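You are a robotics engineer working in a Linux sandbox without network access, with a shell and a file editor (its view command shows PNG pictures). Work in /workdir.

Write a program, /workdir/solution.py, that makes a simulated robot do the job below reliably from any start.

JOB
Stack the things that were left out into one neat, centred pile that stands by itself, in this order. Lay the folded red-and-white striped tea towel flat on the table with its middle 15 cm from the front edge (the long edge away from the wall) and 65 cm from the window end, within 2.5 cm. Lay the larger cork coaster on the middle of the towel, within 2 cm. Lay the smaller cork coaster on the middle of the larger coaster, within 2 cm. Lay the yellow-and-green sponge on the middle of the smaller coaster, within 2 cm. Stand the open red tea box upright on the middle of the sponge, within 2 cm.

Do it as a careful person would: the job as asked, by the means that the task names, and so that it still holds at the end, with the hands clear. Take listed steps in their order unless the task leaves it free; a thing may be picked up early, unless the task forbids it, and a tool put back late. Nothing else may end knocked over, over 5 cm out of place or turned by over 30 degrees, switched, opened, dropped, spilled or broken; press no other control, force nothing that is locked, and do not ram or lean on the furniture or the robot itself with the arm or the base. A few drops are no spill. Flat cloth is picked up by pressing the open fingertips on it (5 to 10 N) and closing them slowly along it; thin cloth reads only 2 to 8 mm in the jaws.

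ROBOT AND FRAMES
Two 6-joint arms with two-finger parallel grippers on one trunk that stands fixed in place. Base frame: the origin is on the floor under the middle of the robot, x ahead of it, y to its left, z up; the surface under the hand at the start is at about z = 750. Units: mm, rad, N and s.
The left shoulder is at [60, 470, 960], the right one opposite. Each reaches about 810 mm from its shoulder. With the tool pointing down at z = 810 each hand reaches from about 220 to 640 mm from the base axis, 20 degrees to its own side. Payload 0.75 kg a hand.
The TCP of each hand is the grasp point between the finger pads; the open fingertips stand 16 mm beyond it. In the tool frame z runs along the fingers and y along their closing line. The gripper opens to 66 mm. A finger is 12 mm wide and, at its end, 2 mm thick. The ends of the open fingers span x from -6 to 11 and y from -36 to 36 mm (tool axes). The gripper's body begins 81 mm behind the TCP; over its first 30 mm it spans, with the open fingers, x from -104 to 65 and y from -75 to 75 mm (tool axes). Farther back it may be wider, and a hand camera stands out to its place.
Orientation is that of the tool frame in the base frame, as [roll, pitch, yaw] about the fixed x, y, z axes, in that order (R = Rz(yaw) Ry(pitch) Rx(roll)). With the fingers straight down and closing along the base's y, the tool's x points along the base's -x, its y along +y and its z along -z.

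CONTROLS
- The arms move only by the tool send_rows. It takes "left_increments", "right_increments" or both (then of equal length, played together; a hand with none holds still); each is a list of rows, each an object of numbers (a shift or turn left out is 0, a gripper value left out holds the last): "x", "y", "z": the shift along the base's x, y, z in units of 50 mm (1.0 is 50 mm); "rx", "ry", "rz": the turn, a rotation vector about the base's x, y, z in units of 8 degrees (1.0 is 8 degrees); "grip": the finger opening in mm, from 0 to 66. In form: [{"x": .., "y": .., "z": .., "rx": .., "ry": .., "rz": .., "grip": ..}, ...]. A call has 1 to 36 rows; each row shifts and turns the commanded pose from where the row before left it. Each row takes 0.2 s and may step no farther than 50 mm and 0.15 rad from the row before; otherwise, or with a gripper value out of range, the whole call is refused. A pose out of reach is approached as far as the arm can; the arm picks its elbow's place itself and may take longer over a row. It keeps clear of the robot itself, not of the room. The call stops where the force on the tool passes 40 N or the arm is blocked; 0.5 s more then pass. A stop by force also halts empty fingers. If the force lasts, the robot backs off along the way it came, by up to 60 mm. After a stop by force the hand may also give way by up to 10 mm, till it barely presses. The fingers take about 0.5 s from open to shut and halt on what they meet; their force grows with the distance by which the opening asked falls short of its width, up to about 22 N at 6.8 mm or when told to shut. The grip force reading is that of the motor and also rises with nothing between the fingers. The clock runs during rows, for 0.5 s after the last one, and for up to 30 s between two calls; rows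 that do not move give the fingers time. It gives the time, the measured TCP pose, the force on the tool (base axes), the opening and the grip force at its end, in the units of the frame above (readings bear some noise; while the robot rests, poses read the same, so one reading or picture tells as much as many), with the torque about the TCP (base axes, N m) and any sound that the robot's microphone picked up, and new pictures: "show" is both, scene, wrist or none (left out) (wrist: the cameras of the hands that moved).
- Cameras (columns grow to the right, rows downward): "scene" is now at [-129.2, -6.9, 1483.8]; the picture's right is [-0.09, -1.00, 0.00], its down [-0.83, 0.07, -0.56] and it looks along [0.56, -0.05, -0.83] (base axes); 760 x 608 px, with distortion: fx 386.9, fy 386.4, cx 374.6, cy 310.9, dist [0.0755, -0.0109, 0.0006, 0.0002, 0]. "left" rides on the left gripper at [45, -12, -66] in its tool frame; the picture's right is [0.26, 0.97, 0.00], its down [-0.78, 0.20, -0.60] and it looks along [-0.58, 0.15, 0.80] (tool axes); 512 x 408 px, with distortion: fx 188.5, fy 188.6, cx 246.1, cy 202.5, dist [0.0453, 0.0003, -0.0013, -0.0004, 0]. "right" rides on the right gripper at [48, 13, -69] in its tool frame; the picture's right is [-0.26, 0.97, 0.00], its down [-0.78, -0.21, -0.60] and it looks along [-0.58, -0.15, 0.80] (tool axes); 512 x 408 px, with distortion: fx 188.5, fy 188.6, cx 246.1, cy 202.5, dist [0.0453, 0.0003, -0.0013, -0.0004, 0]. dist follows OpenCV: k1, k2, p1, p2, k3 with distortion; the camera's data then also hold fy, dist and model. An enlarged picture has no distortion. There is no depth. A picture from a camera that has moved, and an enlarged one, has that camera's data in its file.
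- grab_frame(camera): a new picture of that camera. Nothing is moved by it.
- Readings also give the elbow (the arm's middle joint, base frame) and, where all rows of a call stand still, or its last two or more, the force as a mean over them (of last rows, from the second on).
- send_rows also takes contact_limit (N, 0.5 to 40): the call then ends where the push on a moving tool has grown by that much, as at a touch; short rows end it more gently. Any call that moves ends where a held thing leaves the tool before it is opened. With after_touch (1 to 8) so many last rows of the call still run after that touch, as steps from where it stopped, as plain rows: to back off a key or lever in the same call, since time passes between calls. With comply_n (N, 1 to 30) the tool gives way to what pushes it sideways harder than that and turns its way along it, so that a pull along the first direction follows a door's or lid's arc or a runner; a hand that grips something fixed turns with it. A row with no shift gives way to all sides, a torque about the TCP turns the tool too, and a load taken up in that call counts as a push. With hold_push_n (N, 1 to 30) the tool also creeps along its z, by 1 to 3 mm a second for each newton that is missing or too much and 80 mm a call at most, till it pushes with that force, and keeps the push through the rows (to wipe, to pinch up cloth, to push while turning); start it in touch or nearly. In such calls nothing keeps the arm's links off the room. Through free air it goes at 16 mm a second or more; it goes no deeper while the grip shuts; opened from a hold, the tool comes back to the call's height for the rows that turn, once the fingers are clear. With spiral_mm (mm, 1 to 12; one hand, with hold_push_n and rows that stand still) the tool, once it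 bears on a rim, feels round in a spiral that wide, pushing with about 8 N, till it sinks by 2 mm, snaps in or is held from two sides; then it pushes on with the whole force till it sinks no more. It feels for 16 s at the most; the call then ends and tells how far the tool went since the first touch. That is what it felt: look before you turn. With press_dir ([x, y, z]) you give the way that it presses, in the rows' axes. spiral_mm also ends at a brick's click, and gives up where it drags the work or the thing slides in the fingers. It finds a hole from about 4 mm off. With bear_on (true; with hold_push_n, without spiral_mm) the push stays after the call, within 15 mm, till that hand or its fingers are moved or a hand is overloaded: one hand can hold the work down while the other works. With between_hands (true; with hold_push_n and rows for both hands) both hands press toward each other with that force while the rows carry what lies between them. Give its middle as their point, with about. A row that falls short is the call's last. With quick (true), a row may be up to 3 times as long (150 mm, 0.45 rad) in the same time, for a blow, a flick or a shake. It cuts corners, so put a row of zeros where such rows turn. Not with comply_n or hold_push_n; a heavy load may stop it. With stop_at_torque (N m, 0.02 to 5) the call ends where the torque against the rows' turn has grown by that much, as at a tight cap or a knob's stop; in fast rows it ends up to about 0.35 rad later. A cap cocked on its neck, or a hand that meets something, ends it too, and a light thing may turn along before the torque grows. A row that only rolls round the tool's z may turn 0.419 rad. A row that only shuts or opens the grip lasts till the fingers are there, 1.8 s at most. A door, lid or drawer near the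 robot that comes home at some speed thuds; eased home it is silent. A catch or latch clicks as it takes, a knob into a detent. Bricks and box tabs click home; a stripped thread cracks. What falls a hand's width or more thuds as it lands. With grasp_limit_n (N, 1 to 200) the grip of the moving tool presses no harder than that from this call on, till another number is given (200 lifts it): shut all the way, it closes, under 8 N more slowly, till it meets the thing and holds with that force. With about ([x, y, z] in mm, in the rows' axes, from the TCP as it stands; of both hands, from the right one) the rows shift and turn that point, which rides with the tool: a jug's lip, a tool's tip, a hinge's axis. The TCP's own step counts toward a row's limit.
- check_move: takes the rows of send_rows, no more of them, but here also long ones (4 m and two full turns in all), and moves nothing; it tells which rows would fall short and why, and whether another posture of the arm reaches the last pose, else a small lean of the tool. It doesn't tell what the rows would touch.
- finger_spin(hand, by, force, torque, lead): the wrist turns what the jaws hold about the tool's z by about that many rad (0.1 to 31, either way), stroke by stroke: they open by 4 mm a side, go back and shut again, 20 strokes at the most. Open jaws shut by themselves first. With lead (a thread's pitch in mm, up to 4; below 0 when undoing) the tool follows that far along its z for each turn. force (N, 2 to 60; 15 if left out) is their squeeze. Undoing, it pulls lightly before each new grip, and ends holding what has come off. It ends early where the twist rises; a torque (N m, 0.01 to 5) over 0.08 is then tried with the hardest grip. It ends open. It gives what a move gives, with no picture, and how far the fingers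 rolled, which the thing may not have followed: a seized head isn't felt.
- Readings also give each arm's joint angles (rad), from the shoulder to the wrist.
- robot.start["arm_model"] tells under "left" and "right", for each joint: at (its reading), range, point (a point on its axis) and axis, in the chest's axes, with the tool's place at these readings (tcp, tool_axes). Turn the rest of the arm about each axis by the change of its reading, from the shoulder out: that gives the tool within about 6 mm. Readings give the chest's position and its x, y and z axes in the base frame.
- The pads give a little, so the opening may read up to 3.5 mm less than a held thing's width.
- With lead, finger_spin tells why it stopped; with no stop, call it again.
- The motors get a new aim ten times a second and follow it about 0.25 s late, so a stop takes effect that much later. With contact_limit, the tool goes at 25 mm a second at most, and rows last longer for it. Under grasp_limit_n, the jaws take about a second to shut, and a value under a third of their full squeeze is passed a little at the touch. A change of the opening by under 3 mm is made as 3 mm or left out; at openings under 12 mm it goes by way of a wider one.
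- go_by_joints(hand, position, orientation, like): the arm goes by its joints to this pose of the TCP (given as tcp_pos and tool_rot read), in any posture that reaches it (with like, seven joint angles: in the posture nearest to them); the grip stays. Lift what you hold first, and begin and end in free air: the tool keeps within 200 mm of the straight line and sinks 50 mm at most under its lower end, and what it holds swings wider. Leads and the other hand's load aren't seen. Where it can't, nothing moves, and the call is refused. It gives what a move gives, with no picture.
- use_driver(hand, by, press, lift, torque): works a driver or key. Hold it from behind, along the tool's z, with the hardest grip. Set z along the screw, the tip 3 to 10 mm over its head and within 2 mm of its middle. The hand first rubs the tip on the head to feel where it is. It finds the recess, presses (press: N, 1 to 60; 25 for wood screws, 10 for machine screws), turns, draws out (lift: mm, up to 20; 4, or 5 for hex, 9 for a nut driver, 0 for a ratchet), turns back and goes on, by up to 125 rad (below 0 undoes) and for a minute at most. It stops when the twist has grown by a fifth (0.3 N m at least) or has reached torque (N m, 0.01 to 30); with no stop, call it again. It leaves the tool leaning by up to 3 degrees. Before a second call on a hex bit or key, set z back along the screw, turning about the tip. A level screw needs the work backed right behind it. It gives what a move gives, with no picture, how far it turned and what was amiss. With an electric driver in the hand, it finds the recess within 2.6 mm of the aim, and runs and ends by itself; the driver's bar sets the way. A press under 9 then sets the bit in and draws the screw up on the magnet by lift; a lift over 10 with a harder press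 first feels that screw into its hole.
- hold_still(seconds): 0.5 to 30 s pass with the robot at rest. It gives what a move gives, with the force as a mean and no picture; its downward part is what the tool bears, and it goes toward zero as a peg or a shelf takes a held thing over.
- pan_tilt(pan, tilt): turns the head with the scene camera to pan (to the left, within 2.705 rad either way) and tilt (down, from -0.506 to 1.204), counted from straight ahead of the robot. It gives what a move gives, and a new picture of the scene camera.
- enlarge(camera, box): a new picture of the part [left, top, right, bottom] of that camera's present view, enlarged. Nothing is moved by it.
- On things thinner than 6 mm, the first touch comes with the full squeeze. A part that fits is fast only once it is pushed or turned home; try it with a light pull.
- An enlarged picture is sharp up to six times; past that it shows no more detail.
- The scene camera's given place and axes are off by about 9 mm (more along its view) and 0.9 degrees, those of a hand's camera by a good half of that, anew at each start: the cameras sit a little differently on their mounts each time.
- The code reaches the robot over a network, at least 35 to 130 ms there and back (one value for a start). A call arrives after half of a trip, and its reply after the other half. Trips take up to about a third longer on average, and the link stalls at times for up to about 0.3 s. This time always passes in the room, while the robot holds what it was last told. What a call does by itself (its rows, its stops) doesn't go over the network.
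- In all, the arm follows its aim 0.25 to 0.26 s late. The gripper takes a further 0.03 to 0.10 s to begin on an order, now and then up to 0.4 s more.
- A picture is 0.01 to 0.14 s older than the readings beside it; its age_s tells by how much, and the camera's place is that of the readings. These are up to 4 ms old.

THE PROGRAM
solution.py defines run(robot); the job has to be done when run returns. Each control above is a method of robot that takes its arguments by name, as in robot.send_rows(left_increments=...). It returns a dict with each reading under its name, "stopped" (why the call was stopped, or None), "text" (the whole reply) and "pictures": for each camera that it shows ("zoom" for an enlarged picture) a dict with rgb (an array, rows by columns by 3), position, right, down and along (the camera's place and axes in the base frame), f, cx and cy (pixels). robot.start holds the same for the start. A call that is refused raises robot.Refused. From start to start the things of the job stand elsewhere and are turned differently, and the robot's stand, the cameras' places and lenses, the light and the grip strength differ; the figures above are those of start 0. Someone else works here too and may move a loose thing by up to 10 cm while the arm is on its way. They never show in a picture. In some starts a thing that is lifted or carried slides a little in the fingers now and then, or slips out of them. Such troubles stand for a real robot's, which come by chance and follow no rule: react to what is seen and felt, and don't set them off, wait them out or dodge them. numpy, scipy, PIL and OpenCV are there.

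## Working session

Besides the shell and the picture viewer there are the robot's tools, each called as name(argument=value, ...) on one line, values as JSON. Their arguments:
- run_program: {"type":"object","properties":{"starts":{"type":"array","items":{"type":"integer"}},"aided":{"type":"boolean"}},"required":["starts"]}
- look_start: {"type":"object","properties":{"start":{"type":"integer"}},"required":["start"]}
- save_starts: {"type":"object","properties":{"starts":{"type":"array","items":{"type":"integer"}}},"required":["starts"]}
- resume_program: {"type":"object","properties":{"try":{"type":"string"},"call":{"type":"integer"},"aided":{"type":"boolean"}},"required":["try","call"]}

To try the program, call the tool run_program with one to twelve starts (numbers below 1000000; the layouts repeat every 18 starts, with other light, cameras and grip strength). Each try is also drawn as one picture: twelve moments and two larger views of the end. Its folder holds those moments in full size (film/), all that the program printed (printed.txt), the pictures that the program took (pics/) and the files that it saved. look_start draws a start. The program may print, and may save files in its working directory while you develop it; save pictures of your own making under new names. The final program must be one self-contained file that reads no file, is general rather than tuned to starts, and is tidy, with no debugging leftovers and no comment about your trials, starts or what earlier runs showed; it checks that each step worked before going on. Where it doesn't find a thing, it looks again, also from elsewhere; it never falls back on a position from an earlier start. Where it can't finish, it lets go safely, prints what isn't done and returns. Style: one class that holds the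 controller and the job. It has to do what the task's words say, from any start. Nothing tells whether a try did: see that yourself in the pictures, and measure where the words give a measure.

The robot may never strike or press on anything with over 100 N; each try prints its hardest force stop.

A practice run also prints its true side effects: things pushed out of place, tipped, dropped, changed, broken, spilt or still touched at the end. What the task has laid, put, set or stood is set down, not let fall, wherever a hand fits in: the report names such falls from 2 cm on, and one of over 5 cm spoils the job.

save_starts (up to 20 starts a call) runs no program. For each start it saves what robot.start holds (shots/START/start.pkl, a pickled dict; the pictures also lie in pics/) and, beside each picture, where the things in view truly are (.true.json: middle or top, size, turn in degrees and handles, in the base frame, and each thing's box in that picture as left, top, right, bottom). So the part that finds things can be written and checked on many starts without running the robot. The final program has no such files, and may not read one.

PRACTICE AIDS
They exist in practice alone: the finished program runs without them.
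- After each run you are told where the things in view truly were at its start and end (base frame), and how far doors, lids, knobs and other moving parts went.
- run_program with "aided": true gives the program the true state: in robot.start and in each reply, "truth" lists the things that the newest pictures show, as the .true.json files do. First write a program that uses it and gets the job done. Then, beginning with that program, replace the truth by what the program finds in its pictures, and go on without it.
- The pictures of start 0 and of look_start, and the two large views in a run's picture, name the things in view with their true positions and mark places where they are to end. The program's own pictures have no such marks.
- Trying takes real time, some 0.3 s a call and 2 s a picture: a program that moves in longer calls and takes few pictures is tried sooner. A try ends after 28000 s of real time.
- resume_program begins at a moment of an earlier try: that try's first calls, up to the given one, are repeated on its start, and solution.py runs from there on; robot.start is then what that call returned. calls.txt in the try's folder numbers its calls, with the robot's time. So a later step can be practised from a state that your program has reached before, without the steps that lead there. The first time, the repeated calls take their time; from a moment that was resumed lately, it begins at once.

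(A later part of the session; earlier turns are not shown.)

View /workdir/pics/s.png

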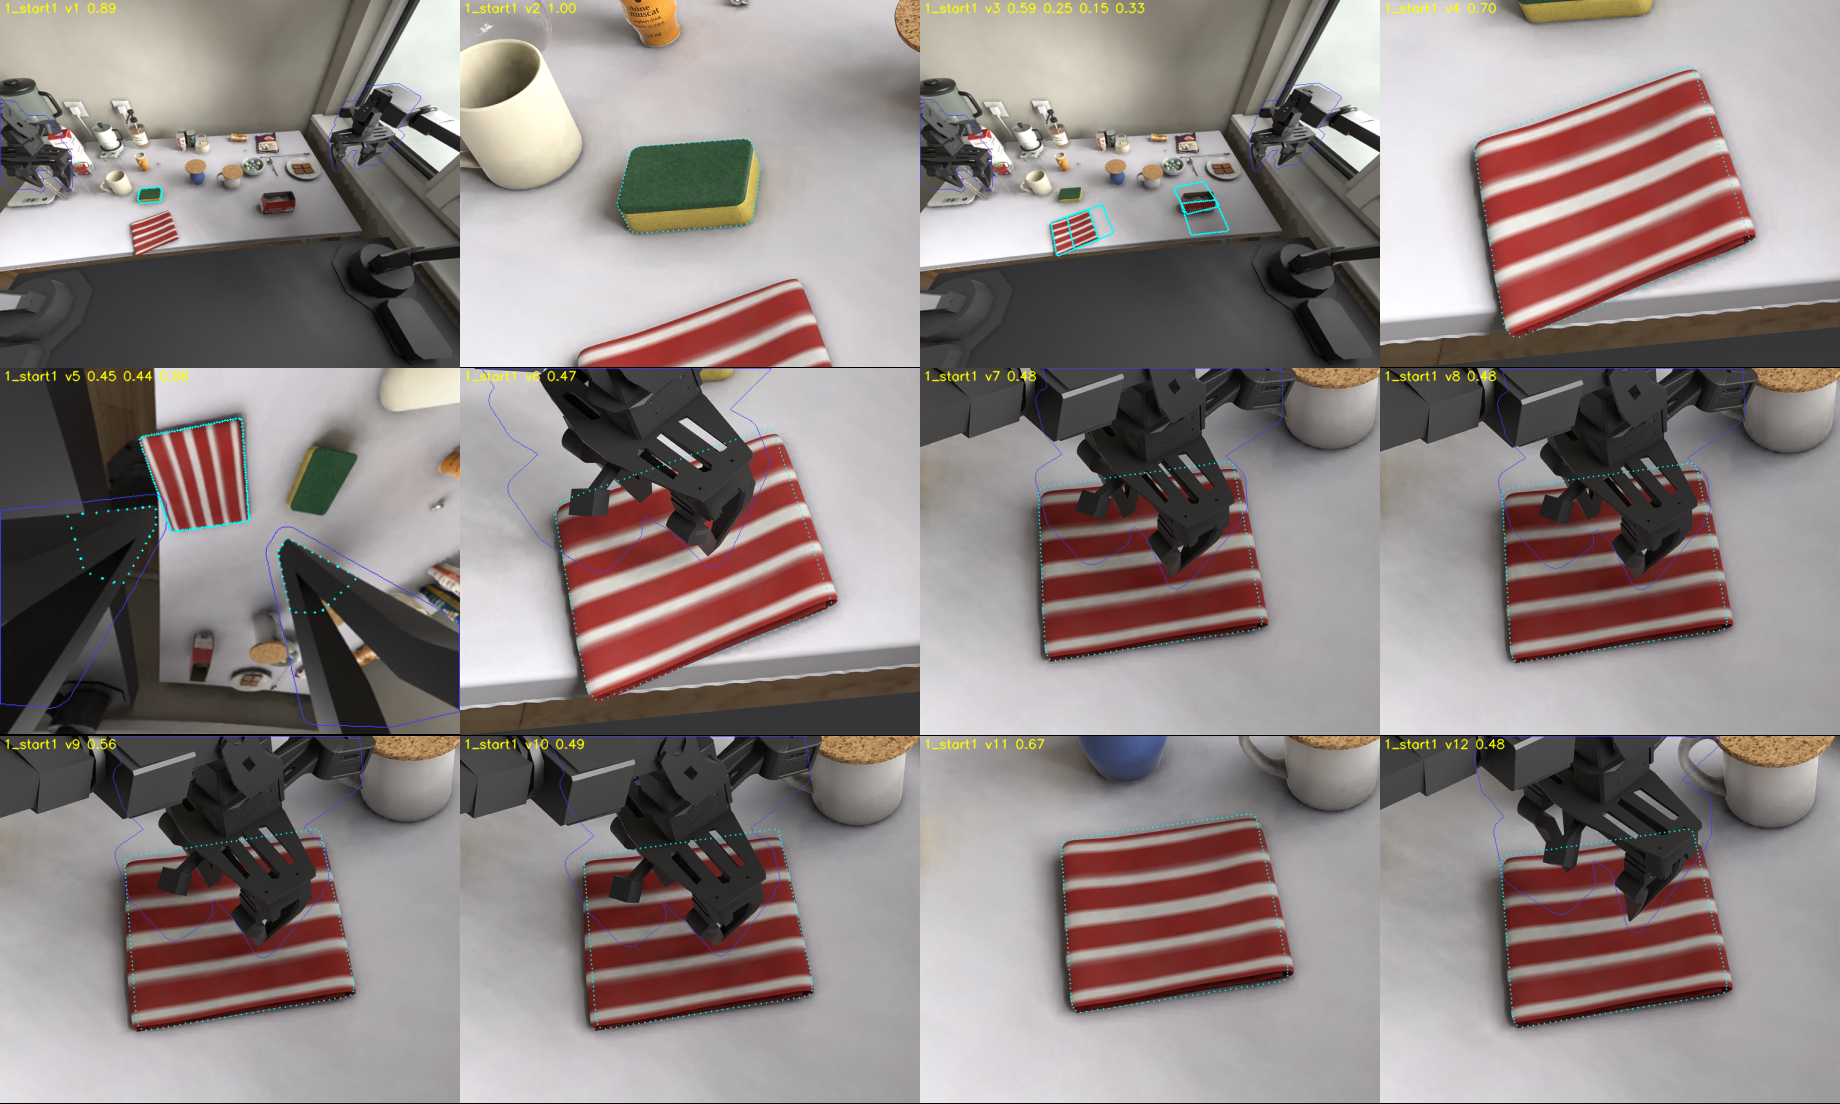

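```bash
cd /workdir; ls; ls dev runs; cat dev/final.py
```

```text
dev
pics
runs
shots
solution.py
start0
dev:
__pycache__
base.py
cams.pkl
col.py
core.py
ds.py
final.py
fingers.py
fingers2.py
lag.py
mk.py
rect.py
shapes.py
sheet.py
show.py
t1.py
t2.py
t3.py
t4.py
tail.py
vis.py

runs:
002_start0
003_start15
004_start0
005_start3
006_start4
007_start1
008_start0
008_start10
008_start2
008_start5
008_start9
009_start1
010_start18
010_start21
010_start25
010_start26
010_start28
010_start30
010_start32
010_start33
010_start35
011_start1
"""Stacks the tea towel, the two coasters, the sponge and the tea box into one centred pile.

Things are found by their colours and located by fitting their outlines. The scene camera
measures the table, whatever is carried and the pile; the left hand's camera guides the
close grasps. Lengths are in mm.
"""
from types import SimpleNamespace as Record

import cv2
import numpy as np
from scipy.spatial.transform import Rotation

DEG = np.pi / 180
AHEAD, LEFT, UP = np.eye(3)


# ---------------------------------------------------------------- geometry

def turn(vector):
    return Rotation.from_rotvec(vector).as_matrix()


def turn_of(rot):
    return Rotation.from_matrix(rot).as_rotvec()


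def unit(vector):
    return vector / np.linalg.norm(vector)


def onto(a, b):
    """The smallest turn that takes the unit vector a to b."""
    axis = np.cross(a, b)
    return turn(axis * np.arctan2(np.linalg.norm(axis), a @ b) / (np.linalg.norm(axis) + 1e-12))


def heading(angle):
    return np.array([np.cos(angle), np.sin(angle), 0.])


def bearing(vector):
    return np.arctan2(vector[1], vector[0])


def wrap(angle, period):
    return (angle + period / 2) % period - period / 2


def apart(a, b):
    return np.linalg.norm((a - b)[:2])


def at_height(point, z):
    return np.array([point[0], point[1], z])


def tool(azimuth, pitch, roll=0.):
    """Tool orientation with the fingers along the azimuth and pitched below the horizontal."""
    return turn(UP * azimuth) @ turn(LEFT * pitch) @ turn(AHEAD * roll) @ TOOL_AXES


def slab(length, width, corner, *heights):
    """Points of a rectangle with round corners, at each of the heights."""
    count = 48 if 2 * corner >= width else 16
    ring = heading(0)[:2] @ turn(np.outer(np.arange(.5, count) * 2 * np.pi / count, UP))[:, :2, :2]
    ring = ring * corner + np.sign(ring) * [length / 2 - corner, width / 2 - corner]
    return np.vstack([np.c_[ring, np.full(count, z)] for z in heights])


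def grid(centre, span, step):
    axes = [c + np.arange(-(s // step), s // step + 1) * step for c, s in zip(centre, span)]
    return np.stack(np.meshgrid(*axes), -1).reshape(-1, 3)


# ---------------------------------------------------------------- the robot

SIDE = {'left': -1, 'right': 1}
SHOULDER = {'left': np.array([60., 470., 960.]), 'right': np.array([60., -470., 960.])}
UPPER_ARM, UPPER_BEND, FOREARM, HAND = 305.85, .19595, 300., 199.7
TOOL_AXES = np.array([[0., 0., 1.], [0., 1., 0.], [-1., 0., 0.]])
TIP = np.array([2.5, 0., 16.])
OPEN = 66.
HAND_PARTS = [slab(60, 150, 5, -81, -111), slab(70, 80, 5, -111, -210),
              slab(74, 50, 5, -81, -140) - 67 * AHEAD, slab(30, 50, 5, -55, -100) + 50 * AHEAD]


def fingers(opening, length):
    """The last part of both fingers as wedges, in the tool frame."""
    end = np.array([[-2.5, .2, 16], [7.5, .2, 16], [-1.5, 2.2, 16], [7.5, 2.2, 16]])
    flare = np.array([[-12.8, 3.3, -36], [7.2, 3.3, -36], [-8.8, 15.4, -36], [7.2, 15.4, -36]]) / 36
    wedge = np.vstack([end, end + flare * length]) + LEFT * opening / 2
    return [wedge, wedge * [1, -1, 1]]


def chain(hand, q):
    """Elbow, wrist and tool orientation at the joint angles q."""
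    side = SIDE[hand]
    swivel = turn(UP * side * q[0])
    elbow = SHOULDER[hand] + swivel @ turn(LEFT * (q[1] + UPPER_BEND))[:, 2] * UPPER_ARM
    forearm = swivel @ turn(LEFT * (q[1] + q[2] - np.pi / 2))
    rot = forearm @ Rotation.from_euler('XYX', [side * q[3], q[4], side * q[5]]).as_matrix() @ TOOL_AXES
    return elbow, elbow + forearm[:, 0] * FOREARM, rot


def pose_at(hand, q):
    _, wrist, rot = chain(hand, q)
    return wrist + HAND * rot[:, 2], rot


def stretch(hand, tcp, rot):
    """How far the wrist is from the shoulder, as a share of the arm's length."""
    return np.linalg.norm(tcp - HAND * rot[:, 2] - SHOULDER[hand]) / (UPPER_ARM + FOREARM)


def joints_for(hand, tcp, rot, forearm_roll=0.):
    """Joint angles for a pose, in the wrist posture nearest to the given roll of the forearm."""
    if not .1 < stretch(hand, tcp, rot) < .9997:
        raise RuntimeError('a pose is out of reach')
    side, wrist = SIDE[hand], tcp - HAND * rot[:, 2] - SHOULDER[hand]
    span = np.linalg.norm(wrist)
    rise, swivel = np.arcsin(wrist[2] / span), bearing(wrist)
    lean = np.pi / 2 - rise - UPPER_BEND - np.arccos(
        (UPPER_ARM**2 + span**2 - FOREARM**2) / (2 * UPPER_ARM * span))
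    dip = np.arccos((FOREARM**2 + span**2 - UPPER_ARM**2) / (2 * FOREARM * span)) - rise
    rest = (turn(UP * swivel) @ turn(LEFT * dip)).T @ rot @ TOOL_AXES.T
    postures = [np.array([side * swivel, lean, dip - lean + np.pi / 2,
                          side * np.arctan2(k * rest[1, 0], -k * rest[2, 0]),
                          k * np.arccos(np.clip(rest[0, 0], -1, 1)),
                          side * np.arctan2(k * rest[0, 1], k * rest[0, 2])]) for k in (1, -1)]
    return min(postures, key=lambda q: abs(q[3] - forearm_roll))


def friction_lags(hand, q):
    """How far each joint trails its command, going up (first row) and going down."""
    elbow, wrist, rot = chain(hand, q)
    masses = [(1., (SHOULDER[hand] + elbow) / 2), (.9, (elbow + wrist) / 2), (.9, wrist + 80 * rot[:, 2])]
    load = 9.81e-3 * sum(m * (p - SHOULDER[hand]) for m, p in masses) @ heading(SIDE[hand] * q[0])
    return DEG * np.array([[.15, .53 - .093 * load, .15, .2, .13, .2],
                           [-.18, -.72 - .237 * load, -.9, -.2, -.38, -.2]])


# ---------------------------------------------------------------- the things

TABLE = 750.
FROM_FRONT, FROM_WINDOW = 150., 650.

# shape: convex body about the middle; half: half the height; period: turn that leaves it alike;
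# bridge: widest gap in its colour; slack: how far its real outline strays from the shape.
TOWEL = Record(name='tea towel', colour='red', shape=slab(156, 156, 6, -8, 3), half=8.5,
               period=90 * DEG, bridge=18, slack=3.)
COASTER = Record(name='coaster', colour='cork', shape=slab(100, 100, 50, -2, 2), half=3.,
                 period=0., bridge=3, slack=1.)
SPONGE = Record(name='sponge', colour='sponge', half=16., period=180 * DEG, bridge=3, slack=1.2,
                shape=np.vstack([slab(95, 64.5, 8, -14, 14), slab(93, 62.5, 8, -16, 16)]))
BOX = Record(name='tea box', colour='carton', half=39., period=180 * DEG, bridge=9, slack=2.5,
             shape=np.vstack([slab(136, 65, 3, -37), slab(134, 67, 3, 12), slab(125, 50, 3, 42)]))


# ---------------------------------------------------------------- pictures

def make_view(picture):
    """A picture with its camera, white-balanced and sorted into the things' colours."""
    rgb = cv2.GaussianBlur(picture['rgb'].astype(np.float32), (0, 0), 1.) + 4
    glare = np.clip((rgb[..., 0] - 200) / 40, 0, 1)
    some = rgb[::4, ::4].reshape(-1, 3)
    plain = some[(some.max(1) < 1.35 * some.min(1)) & (some.sum(1) >= np.percentile(some.sum(1), 40))]
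    rgb /= np.median(plain, 0) if len(plain) else some.mean()
    warm, gold = np.log(rgb[..., 0] / rgb[..., 1]), np.log(rgb[..., 1] / rgb[..., 2])
    hue, vivid, light = np.arctan2(gold, warm) / DEG, np.hypot(warm, gold), rgb.mean(2)

    def band(low, high, least, most=9.):
        return (hue > low) & (hue < high) & (vivid > least) & (vivid < most)

    red = band(-15, 22, .25)
    colours = dict(red=red, cork=band(42, 68 + 14 * glare, .22, .8), finger=(light < .6) & (vivid < .25),
                   sponge=band(72 + 8 * glare, 165, .27) & ~band(60, 80, .85),
                   carton=red | band(30, 100, .1, .3) & (light < .8))
    return Record(position=np.array(picture['position'], float),
                  axes=np.column_stack([picture[k] for k in ('right', 'down', 'along')]),
                  focal=np.array([picture['f'], picture.get('fy', picture['f'])]),
                  centre=np.array([picture['cx'], picture['cy']]),
                  dist=np.array(picture.get('dist', np.zeros(5)), float),
                  raw=picture['rgb'], rgb=rgb, colours=colours, blind=np.zeros_like(light))


def flatten(view, points):
    local = (points - view.position) @ view.axes
    return local[..., :2] / np.maximum(local[..., 2:], 5)


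def project(view, points):
    x, y = np.moveaxis(np.clip(flatten(view, points), -2.5, 2.5), -1, 0)
    k1, k2, p1, p2, _ = view.dist
    r = x * x + y * y
    k = 1 + k1 * r + k2 * r * r
    return view.centre + view.focal * np.stack([x * k + 2 * p1 * x * y + p2 * (r + 2 * x * x),
                                                y * k + 2 * p2 * x * y + p1 * (r + 2 * y * y)], -1)


def rays(view, pixels):
    flat = ((pixels - view.centre) / view.focal).reshape(-1, 1, 2)
    flat = cv2.undistortPoints(flat, np.eye(3), view.dist)[:, 0]
    return np.c_[flat, np.ones(len(flat))] @ view.axes.T


def scale_at(view, point):
    """Pixels per mm."""
    return view.focal[0] / max((point - view.position) @ view.axes[:, 2], 40)


def sample(image, pixels, outside=0):
    return cv2.remap(image, pixels.astype(np.float32), None, cv2.INTER_LINEAR, borderValue=outside)


def outline(view, points, gap=2.):
    """Evenly spread spots on a convex body's silhouette, their pixels and outward normals."""
    ring = points[cv2.convexHull(flatten(view, points).astype(np.float32), returnPoints=False)[:, 0]]
    ring = np.vstack([ring, ring[:1]])
    way = np.r_[0, np.cumsum(np.linalg.norm(np.diff(ring, axis=0), axis=1))]
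    marks = np.arange(gap / 2, way[-1] - .1, gap)
    spots, ahead = (np.column_stack([np.interp(marks + d, way, c) for c in ring.T]) for d in (0, .05))
    pixels = project(view, spots)
    along = project(view, ahead) - pixels
    return spots, pixels, along[:, ::-1] * [1, -1] / (np.linalg.norm(along, axis=1, keepdims=True) + 1e-9)


def blank_out(view, points, margin):
    """Marks what lies behind a convex body, and a margin of pixels round it, as not seen."""
    polygon = [np.int32(outline(view, points)[1])]
    cv2.fillPoly(view.blind, polygon, 1)
    cv2.polylines(view.blind, polygon, True, 1, int(2 * margin) + 1)


def trace(view, mask, pixels, normals, reach):
    """How far along each normal the mask ends, whether it does, and whether the spot is seen."""
    steps = np.arange(-reach - 4, reach + 5)
    lines = pixels[:, None] + steps[:, None] * normals[:, None]
    inside, blind = (np.lib.stride_tricks.sliding_window_view(a, 9, axis=1)
                     for a in (sample(mask, lines), sample(view.blind, lines, 1)))
    fall, clear = inside @ np.sign(np.arange(4, -5, -1)) / 4, blind.max(-1) < .5
    rgb = sample(view.rgb, lines)
    contrast = np.linalg.norm(rgb[:, 5:-3] - rgb[:, 3:-5], axis=-1)
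    score = clear * (fall > .45) * fall * contrast
    best = np.argmax(score * np.exp(-.7 * (steps[4:-4] / reach)**2), 1)
    peak = (np.abs(np.arange(2 * reach + 1) - best[:, None]) <= 1) * contrast**3
    return peak @ steps[4:-4] / (peak.sum(1) + 1e-12), score.max(1) > .02, clear[:, reach]


def fit(view, mask, parts, at, rot, spread, twist, slack, gap=2.):
    """Shifts and turns convex parts until their silhouettes lie on the mask's edges.

    spread (mm) and twist (degrees) tell how well the given pose is known about each axis.
    The result's share is how much of the outline was matched, its support how much of what
    could be seen.
    """
    prior = np.r_[spread * np.ones(3), twist * np.ones(3) * DEG]**-2
    first_at, first_rot = at, rot
    scale = scale_at(view, at)
    allowed = max(2., slack * scale)
    for reach in np.maximum(scale * np.array([12, 12, 8, 8, 5, 5, 3, 3, 2, 2]), 2 * allowed).astype(int):
        outlines = [outline(view, at + part @ rot.T, gap) for part in parts]
        spots, pixels, normals = map(np.vstack, zip(*outlines))
        offset, found, seen = trace(view, mask, pixels, normals, reach)
        if found.sum() < 10:
            return Record(at=at, rot=rot, support=0., share=0.)
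        spots, pixels, normals, offset = spots[found], pixels[found], normals[found], offset[found]
        slope = np.column_stack([((project(view, spots + .1 * axis) - pixels) * normals).sum(1) / .1
                                 for axis in np.eye(3)])
        slope = np.c_[slope, np.cross(spots - at, slope)]
        pull, step = prior * np.r_[first_at - at, turn_of(first_rot @ rot.T)], np.zeros(6)
        for width in np.maximum(reach / np.array([1, 2, 3, 3]), allowed):
            weighted = slope.T * gap / 2 / allowed**2 / (1 + ((offset - slope @ step) / width)**2)**2
            step = np.linalg.solve(weighted @ slope + np.diag(prior), weighted @ offset + pull)
        at, rot = at + step[:3], turn(step[3:]) @ rot
    matched = np.sum(np.abs(offset - slope @ step) < allowed)
    return Record(at=at, rot=rot, support=matched / np.sum(seen | found), share=matched / len(seen))


def locate(view, kind, places, rots, spread, twist, count=1):
    """Fits of a thing, best first, begun from those of the poses that its colour fills best."""
    middle = places.mean(0)
    size = int(kind.bridge * scale_at(view, middle)) | 1
    mask = cv2.morphologyEx(view.colours[kind.colour].astype(np.float32), cv2.MORPH_CLOSE, np.ones((size, size)))
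    hopeful = np.where(view.blind > 0, .4, mask).astype(np.float32)
    scores = []
    for rot in rots:
        rim = outline(view, middle + kind.shape @ rot.T, 12.)[0] - middle
        core, inner, outer = (sample(hopeful, project(view, places[:, None] + k * rim), .4).mean(1)
                              for k in (.5, .85, 1.15))
        scores.append(core / 2 + inner - outer)
    best, scores, fits = np.argmax(scores, 0), np.max(scores, 0), []
    while len(fits) < count and scores.max() > .35:
        i = scores.argmax()
        fits.append(fit(view, mask, [kind.shape], places[i], rots[best[i]], spread, twist, kind.slack))
        scores[np.linalg.norm(places - places[i], axis=1) < 70] = 0
    return sorted(fits, key=lambda found: -found.share)


def level(view):
    """The turn of the camera that makes the room's straight edges run along the base's axes."""
    ends = cv2.createLineSegmentDetector().detect(cv2.cvtColor(view.raw, cv2.COLOR_RGB2GRAY))[0].reshape(-1, 4)
    length = np.linalg.norm(ends[:, :2] - ends[:, 2:], axis=1)
    ends, length = ends[length > 25], length[length > 25]
    planes = np.cross(rays(view, ends[:, :2]), rays(view, ends[:, 2:]))
    planes /= np.linalg.norm(planes, axis=1, keepdims=True)
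    fix = np.zeros(3)
    for width in DEG * np.array([1.5, 1.5, 1, 1, .6, .6, .4, .4]):
        normals = planes @ turn(fix).T
        axes = np.eye(3)[np.abs(normals).argmin(1)]
< truncated lines 364-549 >
...eft'] @ rot
        view.position, view.axes = tcp + rot @ view.position, rot @ view.axes
        return view

    def hand_look(self, kind, at, rot, span):
        """Where the hand's camera sees a thing that lies flat; its seeming tilt is the hand's skew."""
        view = self.hand_view()
        fits = locate(view, kind, grid(at, [span, span, span / 2], span / 7), [rot], 15., [3., 3., 6.])
        if not fits or fits[0].support < .6 or fits[0].share < .3:
            raise RuntimeError('the %s is not where it was' % kind.name)
        seen, tcp = fits[0], self.tcp('left')[0]
        fix = onto(seen.rot[:, 2], UP)
        self.skew['left'] = fix @ self.skew['left']
        view.position, view.axes = tcp + fix @ (view.position - tcp), fix @ view.axes
        return Record(at=tcp + fix @ (seen.at - tcp), rot=fix @ seen.rot, view=view)

    def measure(self, kind, at, rot, span=30., rise=.5, tilt=.2, least=.35):
        """Where the scene camera sees a thing near a pose, or None; rise and tilt are its freedom."""
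        rots = [turn(UP * angle) @ rot for angle in DEG * np.array([0, -10, 10] if kind.period else [0])]
        fits = locate(self.close_up(at), kind, grid(at, [span, span, 0], 4.), rots, [20., 20., rise], [tilt, tilt, 10.])
        return fits[0] if fits and fits[0].share > least else None

    def find_all(self, kind, count=1, height=None, rise=.5):
        """Searches the whole table for things of a kind."""
        self.survey()
        places = grid([480., 0., height or TABLE + kind.half], [330., 580., 0.], 10.)
        rots = [turn(UP * angle) for angle in np.arange(0, kind.period + 1e-3, 15 * DEG)]
        found = []
        for rough in locate(self.scene, kind, places, rots, [20., 20., rise], [.2, .2, 10.], count + 3):
            if len(found) < count and rough.share > .3:
                seen = self.measure(kind, rough.at, rough.rot, 12., rise, least=.5 if kind.period else .75)
                if seen and all(apart(seen.at, other.at) > 20 for other in found):
                    found.append(seen)
        return found

    def find(self, kind, **options):
        for _ in range(2):
            found = self.find_all(kind, **options)
            if found:
                return found[0]
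            for hand in SIDE:
                self.park(hand)
        raise RuntimeError('the %s is not to be seen' % kind.name)

    def calibrate_head(self):
        """Levels the scene camera by the room's edges and takes its height from the sponge's size."""
        self.call('pan_tilt', pan=-.1, tilt=.85)
        self.survey()
        self.head_turn = level(self.scene)
        for sponge in self.find_all(SPONGE, rise=12.):
            self.head_shift = UP * (TABLE + SPONGE.half - sponge.at[2])

    # ------------------------------------------------------------ towel

    def find_goal(self, towel):
        """The towel's place, from the window end (scene camera) and the front edge (hand camera)."""
        foot = at_height(towel.at, TABLE)
        window = table_edge(self.scene, foot + 250 * AHEAD, -LEFT, 350, 1400, 280)
        for shift in ([20, 30, 240], [60, -10, 280], [0, 60, 200]):
            self.swing_to('left', foot + shift, tool(-90 * DEG, 90 * DEG))
            seen = self.hand_look(TOWEL, towel.at, towel.rot, 42.)
            blank_out(seen.view, seen.at + TOWEL.shape @ seen.rot.T, 6)
            front = table_edge(seen.view, seen.at - UP * TOWEL.half, -AHEAD, 10, 400, 250)
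            if window and front:
                goal = foot + 250 * AHEAD * 0
                to_window = window[0] + (250 * AHEAD) @ window[1]
                normals = np.array([window[1], turn(-90 * DEG * UP) @ window[1]])[:, :2]
                return goal + np.r_[np.linalg.solve(normals, [to_window - FROM_WINDOW, front[0] - FROM_FRONT]), 0]
        raise RuntimeError("the table's edges are not to be seen")

    def slide(self, kind, seen, goal, square):
        """Presses the open fingertips on a flat thing and slides it to the goal."""
        spin = -wrap(bearing(seen.rot[:, 0]), kind.period) if square else 0.
        rot = tool(-45 * DEG - spin / 2, 90 * DEG)
        self.rise('left')
        self.swing_to('left', seen.at + self.offset + 160 * UP, rot)
        self.move('left', seen.at + self.offset + (kind.half + 22) * UP, rot, grip=OPEN)
        again = self.measure(kind, seen.at, seen.rot, least=.25)
        if not again or apart(again.at, seen.at) > 10:
            raise RuntimeError('the %s is not where it was' % kind.name)
        before = self.tcp('left')[0]
        self.play('left', [{}] * 10, hold_push_n=6)
        self.aim['left'] = self.aim['left'][0] + self.tcp('left')[0] - before, self.aim['left'][1]
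        for _ in range(4):
            shift = at_height(goal - seen.at, 0)
            tip, rot = self.pose('left')
            self.move('left', tip + shift, turn(UP * spin) @ rot, step=10., free=False, hold_push_n=6)
            seen = self.measure(kind, seen.at + at_height(self.pose('left')[0] - tip, 0),
                                turn(UP * spin) @ seen.rot, least=.25)
            if not seen or apart(seen.at, goal) < 4:
                break
            spin = 0.
        self.rise('left')

    def lay_towel(self):
        towel = self.find(TOWEL)
        if self.goal is None:
            self.goal = self.find_goal(towel)
        for _ in range(3):
            if apart(towel.at, self.goal) < 9:
                return towel
            self.slide(TOWEL, towel, self.goal, square=True)
            self.park('left')
            towel = self.measure(TOWEL, at_height(self.goal, towel.at[2]), np.eye(3)) or self.find(TOWEL)
        raise RuntimeError('the towel does not come to its place')

    # ------------------------------------------------------------ carrying

    def take_up(self, hand, seen):
        """Notes how a thing sits in the hand."""
        tip, rot = self.pose(hand)
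        self.holder = hand
        return Record(at=rot.T @ (seen.at + self.offset - tip), rot=rot.T @ seen.rot)

    def carry(self, hand, held, at, rot, **options):
        """Brings the held thing's middle to a place, with the hand in the given orientation."""
        self.move(hand, at + self.offset - rot @ held.at, rot, **options)

    def watch(self, hand, kind, held, rise=8., tilt=6.):
        """How the thing sits in the hand now, as far as the scene camera can tell."""
        tip, rot = self.pose(hand)
        seen = self.measure(kind, tip - self.offset + rot @ held.at, rot @ held.rot, 28., rise, tilt, least=.3)
        return self.take_up(hand, seen) if seen else held

    def lower(self, hand, kind, held, rot, target, normal, gaps, azimuth=None):
        """Lowers the held thing on to the target, a point on the pile's top, correcting as it goes."""
        for gap in gaps:
            rot = onto((rot @ held.rot)[:, 2], normal) @ rot
            if azimuth is not None:
                rot = turn(UP * wrap(azimuth - bearing((rot @ held.rot)[:, 0]), kind.period)) @ rot
            depth = -(kind.shape @ (rot @ held.rot)[2]).min()
            tip = target + self.offset + (depth + gap) * UP - rot @ held.at
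            if gap <= 0:
                self.move(hand, tip, rot, step=4., free=False)
            else:
                self.settle(hand, tip, rot, 2.5)
                held = self.watch(hand, kind, held, *((8., 6.) if gap == gaps[0] else (2., 2.)))
        return held

    def top(self):
        kind, seen = self.pile[-1]
        return seen.at + UP * kind.half

    # ------------------------------------------------------------ coasters

    def pinch_coaster(self, coaster):
        """Takes a raised coaster by its overhanging rim, with the fingers nearly level."""
        azimuth = bearing(coaster.at - SHOULDER['left']) - 13 * DEG
        rot, inward = tool(azimuth, 20 * DEG, -90 * DEG), heading(azimuth)
        at = coaster.at + self.offset
        self.rise('left')
        self.swing_to('left', at - 110 * inward + 110 * UP, rot)
        for back, up, span in ((100, 45, 35.), (72, 10, 14.), (58, 3, 10.)):
            self.settle('left', at - back * inward + up * UP, rot, 3., step=12.)
            at = self.hand_look(COASTER, at, np.eye(3), span).at
        self.offset = at - coaster.at
        self.settle('left', at - 41.5 * inward + .5 * UP, rot, step=6.)
        self.grip('left', 0, count=14, grasp_limit_n=200)
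        self.holder = 'left'
        self.move('left', self.pose('left')[0] + 50 * UP, rot, step=8., free=False)
        if self.opening('left') < 2:
            raise RuntimeError('the coaster is not in the fingers')
        return Record(at=41.5 * UP, rot=onto(UP, LEFT * np.sign(rot[2, 1])))

    def lay_coaster(self, coaster):
        held = self.pinch_coaster(coaster)
        inward = heading(-50 * DEG)
        rot = tool(-50 * DEG, 24 * DEG, -90 * DEG)
        normal = turn(24 * DEG * np.cross(UP, inward)) @ UP
        target = self.top() + 2 * inward
        self.carry('left', held, at_height(target, self.pose('left')[0][2] - 20), rot, step=15.)
        self.lower('left', COASTER, held, rot, target, normal, (70, 14, -3))
        tip, rot = self.pose('left')
        self.move('left', tip + 6 * inward, rot, count=15, grip=60, free=False)
        self.holder = None
        self.move('left', tip - 25 * inward + 3 * UP, rot, step=5., free=False)
        self.move('left', tip - 40 * inward + 150 * UP, rot, grip=OPEN)
        self.park('left')
        return self.measure(COASTER, self.top() + COASTER.half * UP, np.eye(3))

    # ------------------------------------------------------------ sponge

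    def take_sponge(self, sponge):
        """Takes the sponge, which is as wide as the open jaws.

        The near finger goes down beside it and nudges it along; the far one then just clears it.
        """
        def frame(seen):
            along = heading(wrap(bearing(seen.rot[:, 0]) - 90 * DEG, 180 * DEG) + 90 * DEG)
            return seen.at + SPONGE.half * UP, along, np.cross(along, UP)

        def hand_rot(roll):
            return turn(-along * roll) @ tool(bearing(-along), 82 * DEG)

        def near_finger(roll, inside, depth):
            rot = hand_rot(roll)
            return top + (inside - 33) * across - depth * UP + 33 * (turn(-along * roll) @ across), rot

        top, along, across = frame(sponge)
        top = top + self.offset
        roll = next((r for r in np.arange(3, 25) * DEG if all(
            stretch('left', *self.as_read('left', top + shift, hand_rot(r))) < .975
            for shift in (10 * across - 15 * UP, 60 * UP))), 25 * DEG)
        tilted = roll + 13 * DEG
        self.rise('left')
        self.swing_to('left', top + 160 * UP, hand_rot(tilted))
        self.grip('left', OPEN, wait=0)
        for depth, span in ((-50, 35.), (-14, 14.), (-5, 10.)):
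            self.settle('left', *near_finger(tilted, -6, depth), 2.)
            seen = self.hand_look(SPONGE, top - SPONGE.half * UP, turn(UP * bearing(along)), span)
            top, along, across = frame(seen)
        self.offset = seen.at - sponge.at
        self.settle('left', *near_finger(tilted, -6, 8), 2., step=5.)
        self.move('left', *near_finger(tilted, 2, 8), step=3., free=False)
        self.hand_view()
        self.move('left', *near_finger(roll, 6, 9), count=12, free=False)
        self.hand_view()
        self.move('left', *near_finger(roll, 7, 18), step=3., free=False)
        seen = self.hand_look(SPONGE, top + 7 * across - SPONGE.half * UP, seen.rot, 10.)
        self.grip('left', 54, count=3)
        return self.take_up('left', Record(at=seen.at - self.offset, rot=seen.rot))

    def lay_sponge(self, sponge):
        held = self.take_sponge(sponge)
        rot, target = self.pose('left')[1], self.top()
        height = target[2] + SPONGE.half + 22
        for place in (sponge.at, np.array([target[0], sponge.at[1], 0])):
            self.carry('left', held, at_height(place, height), rot, step=12., free=False)
        self.lower('left', SPONGE, held, rot, target, UP, (22, 8, -2), 90 * DEG)
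        self.grip('left', OPEN, count=3)
        self.holder = None
        self.hand_view()
        tip, rot = self.pose('left')
        self.move('left', tip + 30 * UP, rot, step=4., free=False)
        self.hand_view()
        self.park('left')
        return self.measure(SPONGE, target + SPONGE.half * UP, turn(90 * DEG * UP))

    # ------------------------------------------------------------ tea box

    def lay_box(self, box):
        along = heading(wrap(bearing(box.rot[:, 0]) - 90 * DEG, 180 * DEG) + 90 * DEG)
        rot = tool(bearing(along), 62 * DEG)
        wall = box.at - 28 * np.cross(along, UP) + BOX.half * UP + self.offset
        self.swing_to('right', wall + 140 * UP, rot)
        self.move('right', wall + 60 * UP, rot, grip=42)
        self.settle('right', wall + 18 * UP, rot, 2.5)
        again = self.measure(BOX, box.at, box.rot, least=.25)
        if not again or apart(again.at, box.at) > 6:
            raise RuntimeError('the tea box is not where it was')
        self.move('right', wall - 22 * UP, rot, step=6., free=False)
        self.grip('right', 0, wait=7, grasp_limit_n=10)
        held = self.take_up('right', box)
        target = self.top()
        height = target[2] + BOX.half + 22
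        for place in (box.at, np.array([target[0], box.at[1], 0])):
            self.carry('right', held, at_height(place, height), rot, step=12.)
            held = self.watch('right', BOX, held)
        self.lower('right', BOX, held, rot, target, UP, (22, 8, -3), bearing(self.pile[-1][1].rot[:, 0]))
        self.grip('right', 30, count=4)
        self.holder = None
        tip, rot = self.pose('right')
        self.move('right', tip + 60 * UP, rot, step=6., free=False)
        self.park('right')
        return self.measure(BOX, target + BOX.half * UP, self.pile[-1][1].rot)

    # ------------------------------------------------------------ the job

    def let_go(self):
        for hand in SIDE:
            self.park(hand)

    def attempt(self, kind, step):
        for _ in range(3):
            try:
                seen = step()
                if seen:
                    self.pile.append((kind, seen))
                    return
                raise RuntimeError('the %s is not on the pile' % kind.name)
            except RuntimeError as trouble:
                print('Trying again:', trouble)
                self.let_go()
        raise RuntimeError('gave up on the ' + kind.name)

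    def run(self):
        for hand in SIDE:
            self.park(hand)
        self.calibrate_head()
        self.attempt(TOWEL, self.lay_towel)
        coasters = sorted(self.find_all(COASTER, 2, TABLE + 80, 60.), key=lambda c: c.at[1])
        for coaster in coasters:
            self.attempt(COASTER, lambda: self.lay_coaster(coaster))
        self.attempt(SPONGE, lambda: self.lay_sponge(self.find(SPONGE)))
        self.attempt(BOX, lambda: self.lay_box(self.find(BOX)))


def run(robot):
    PileJob(robot).run()
```

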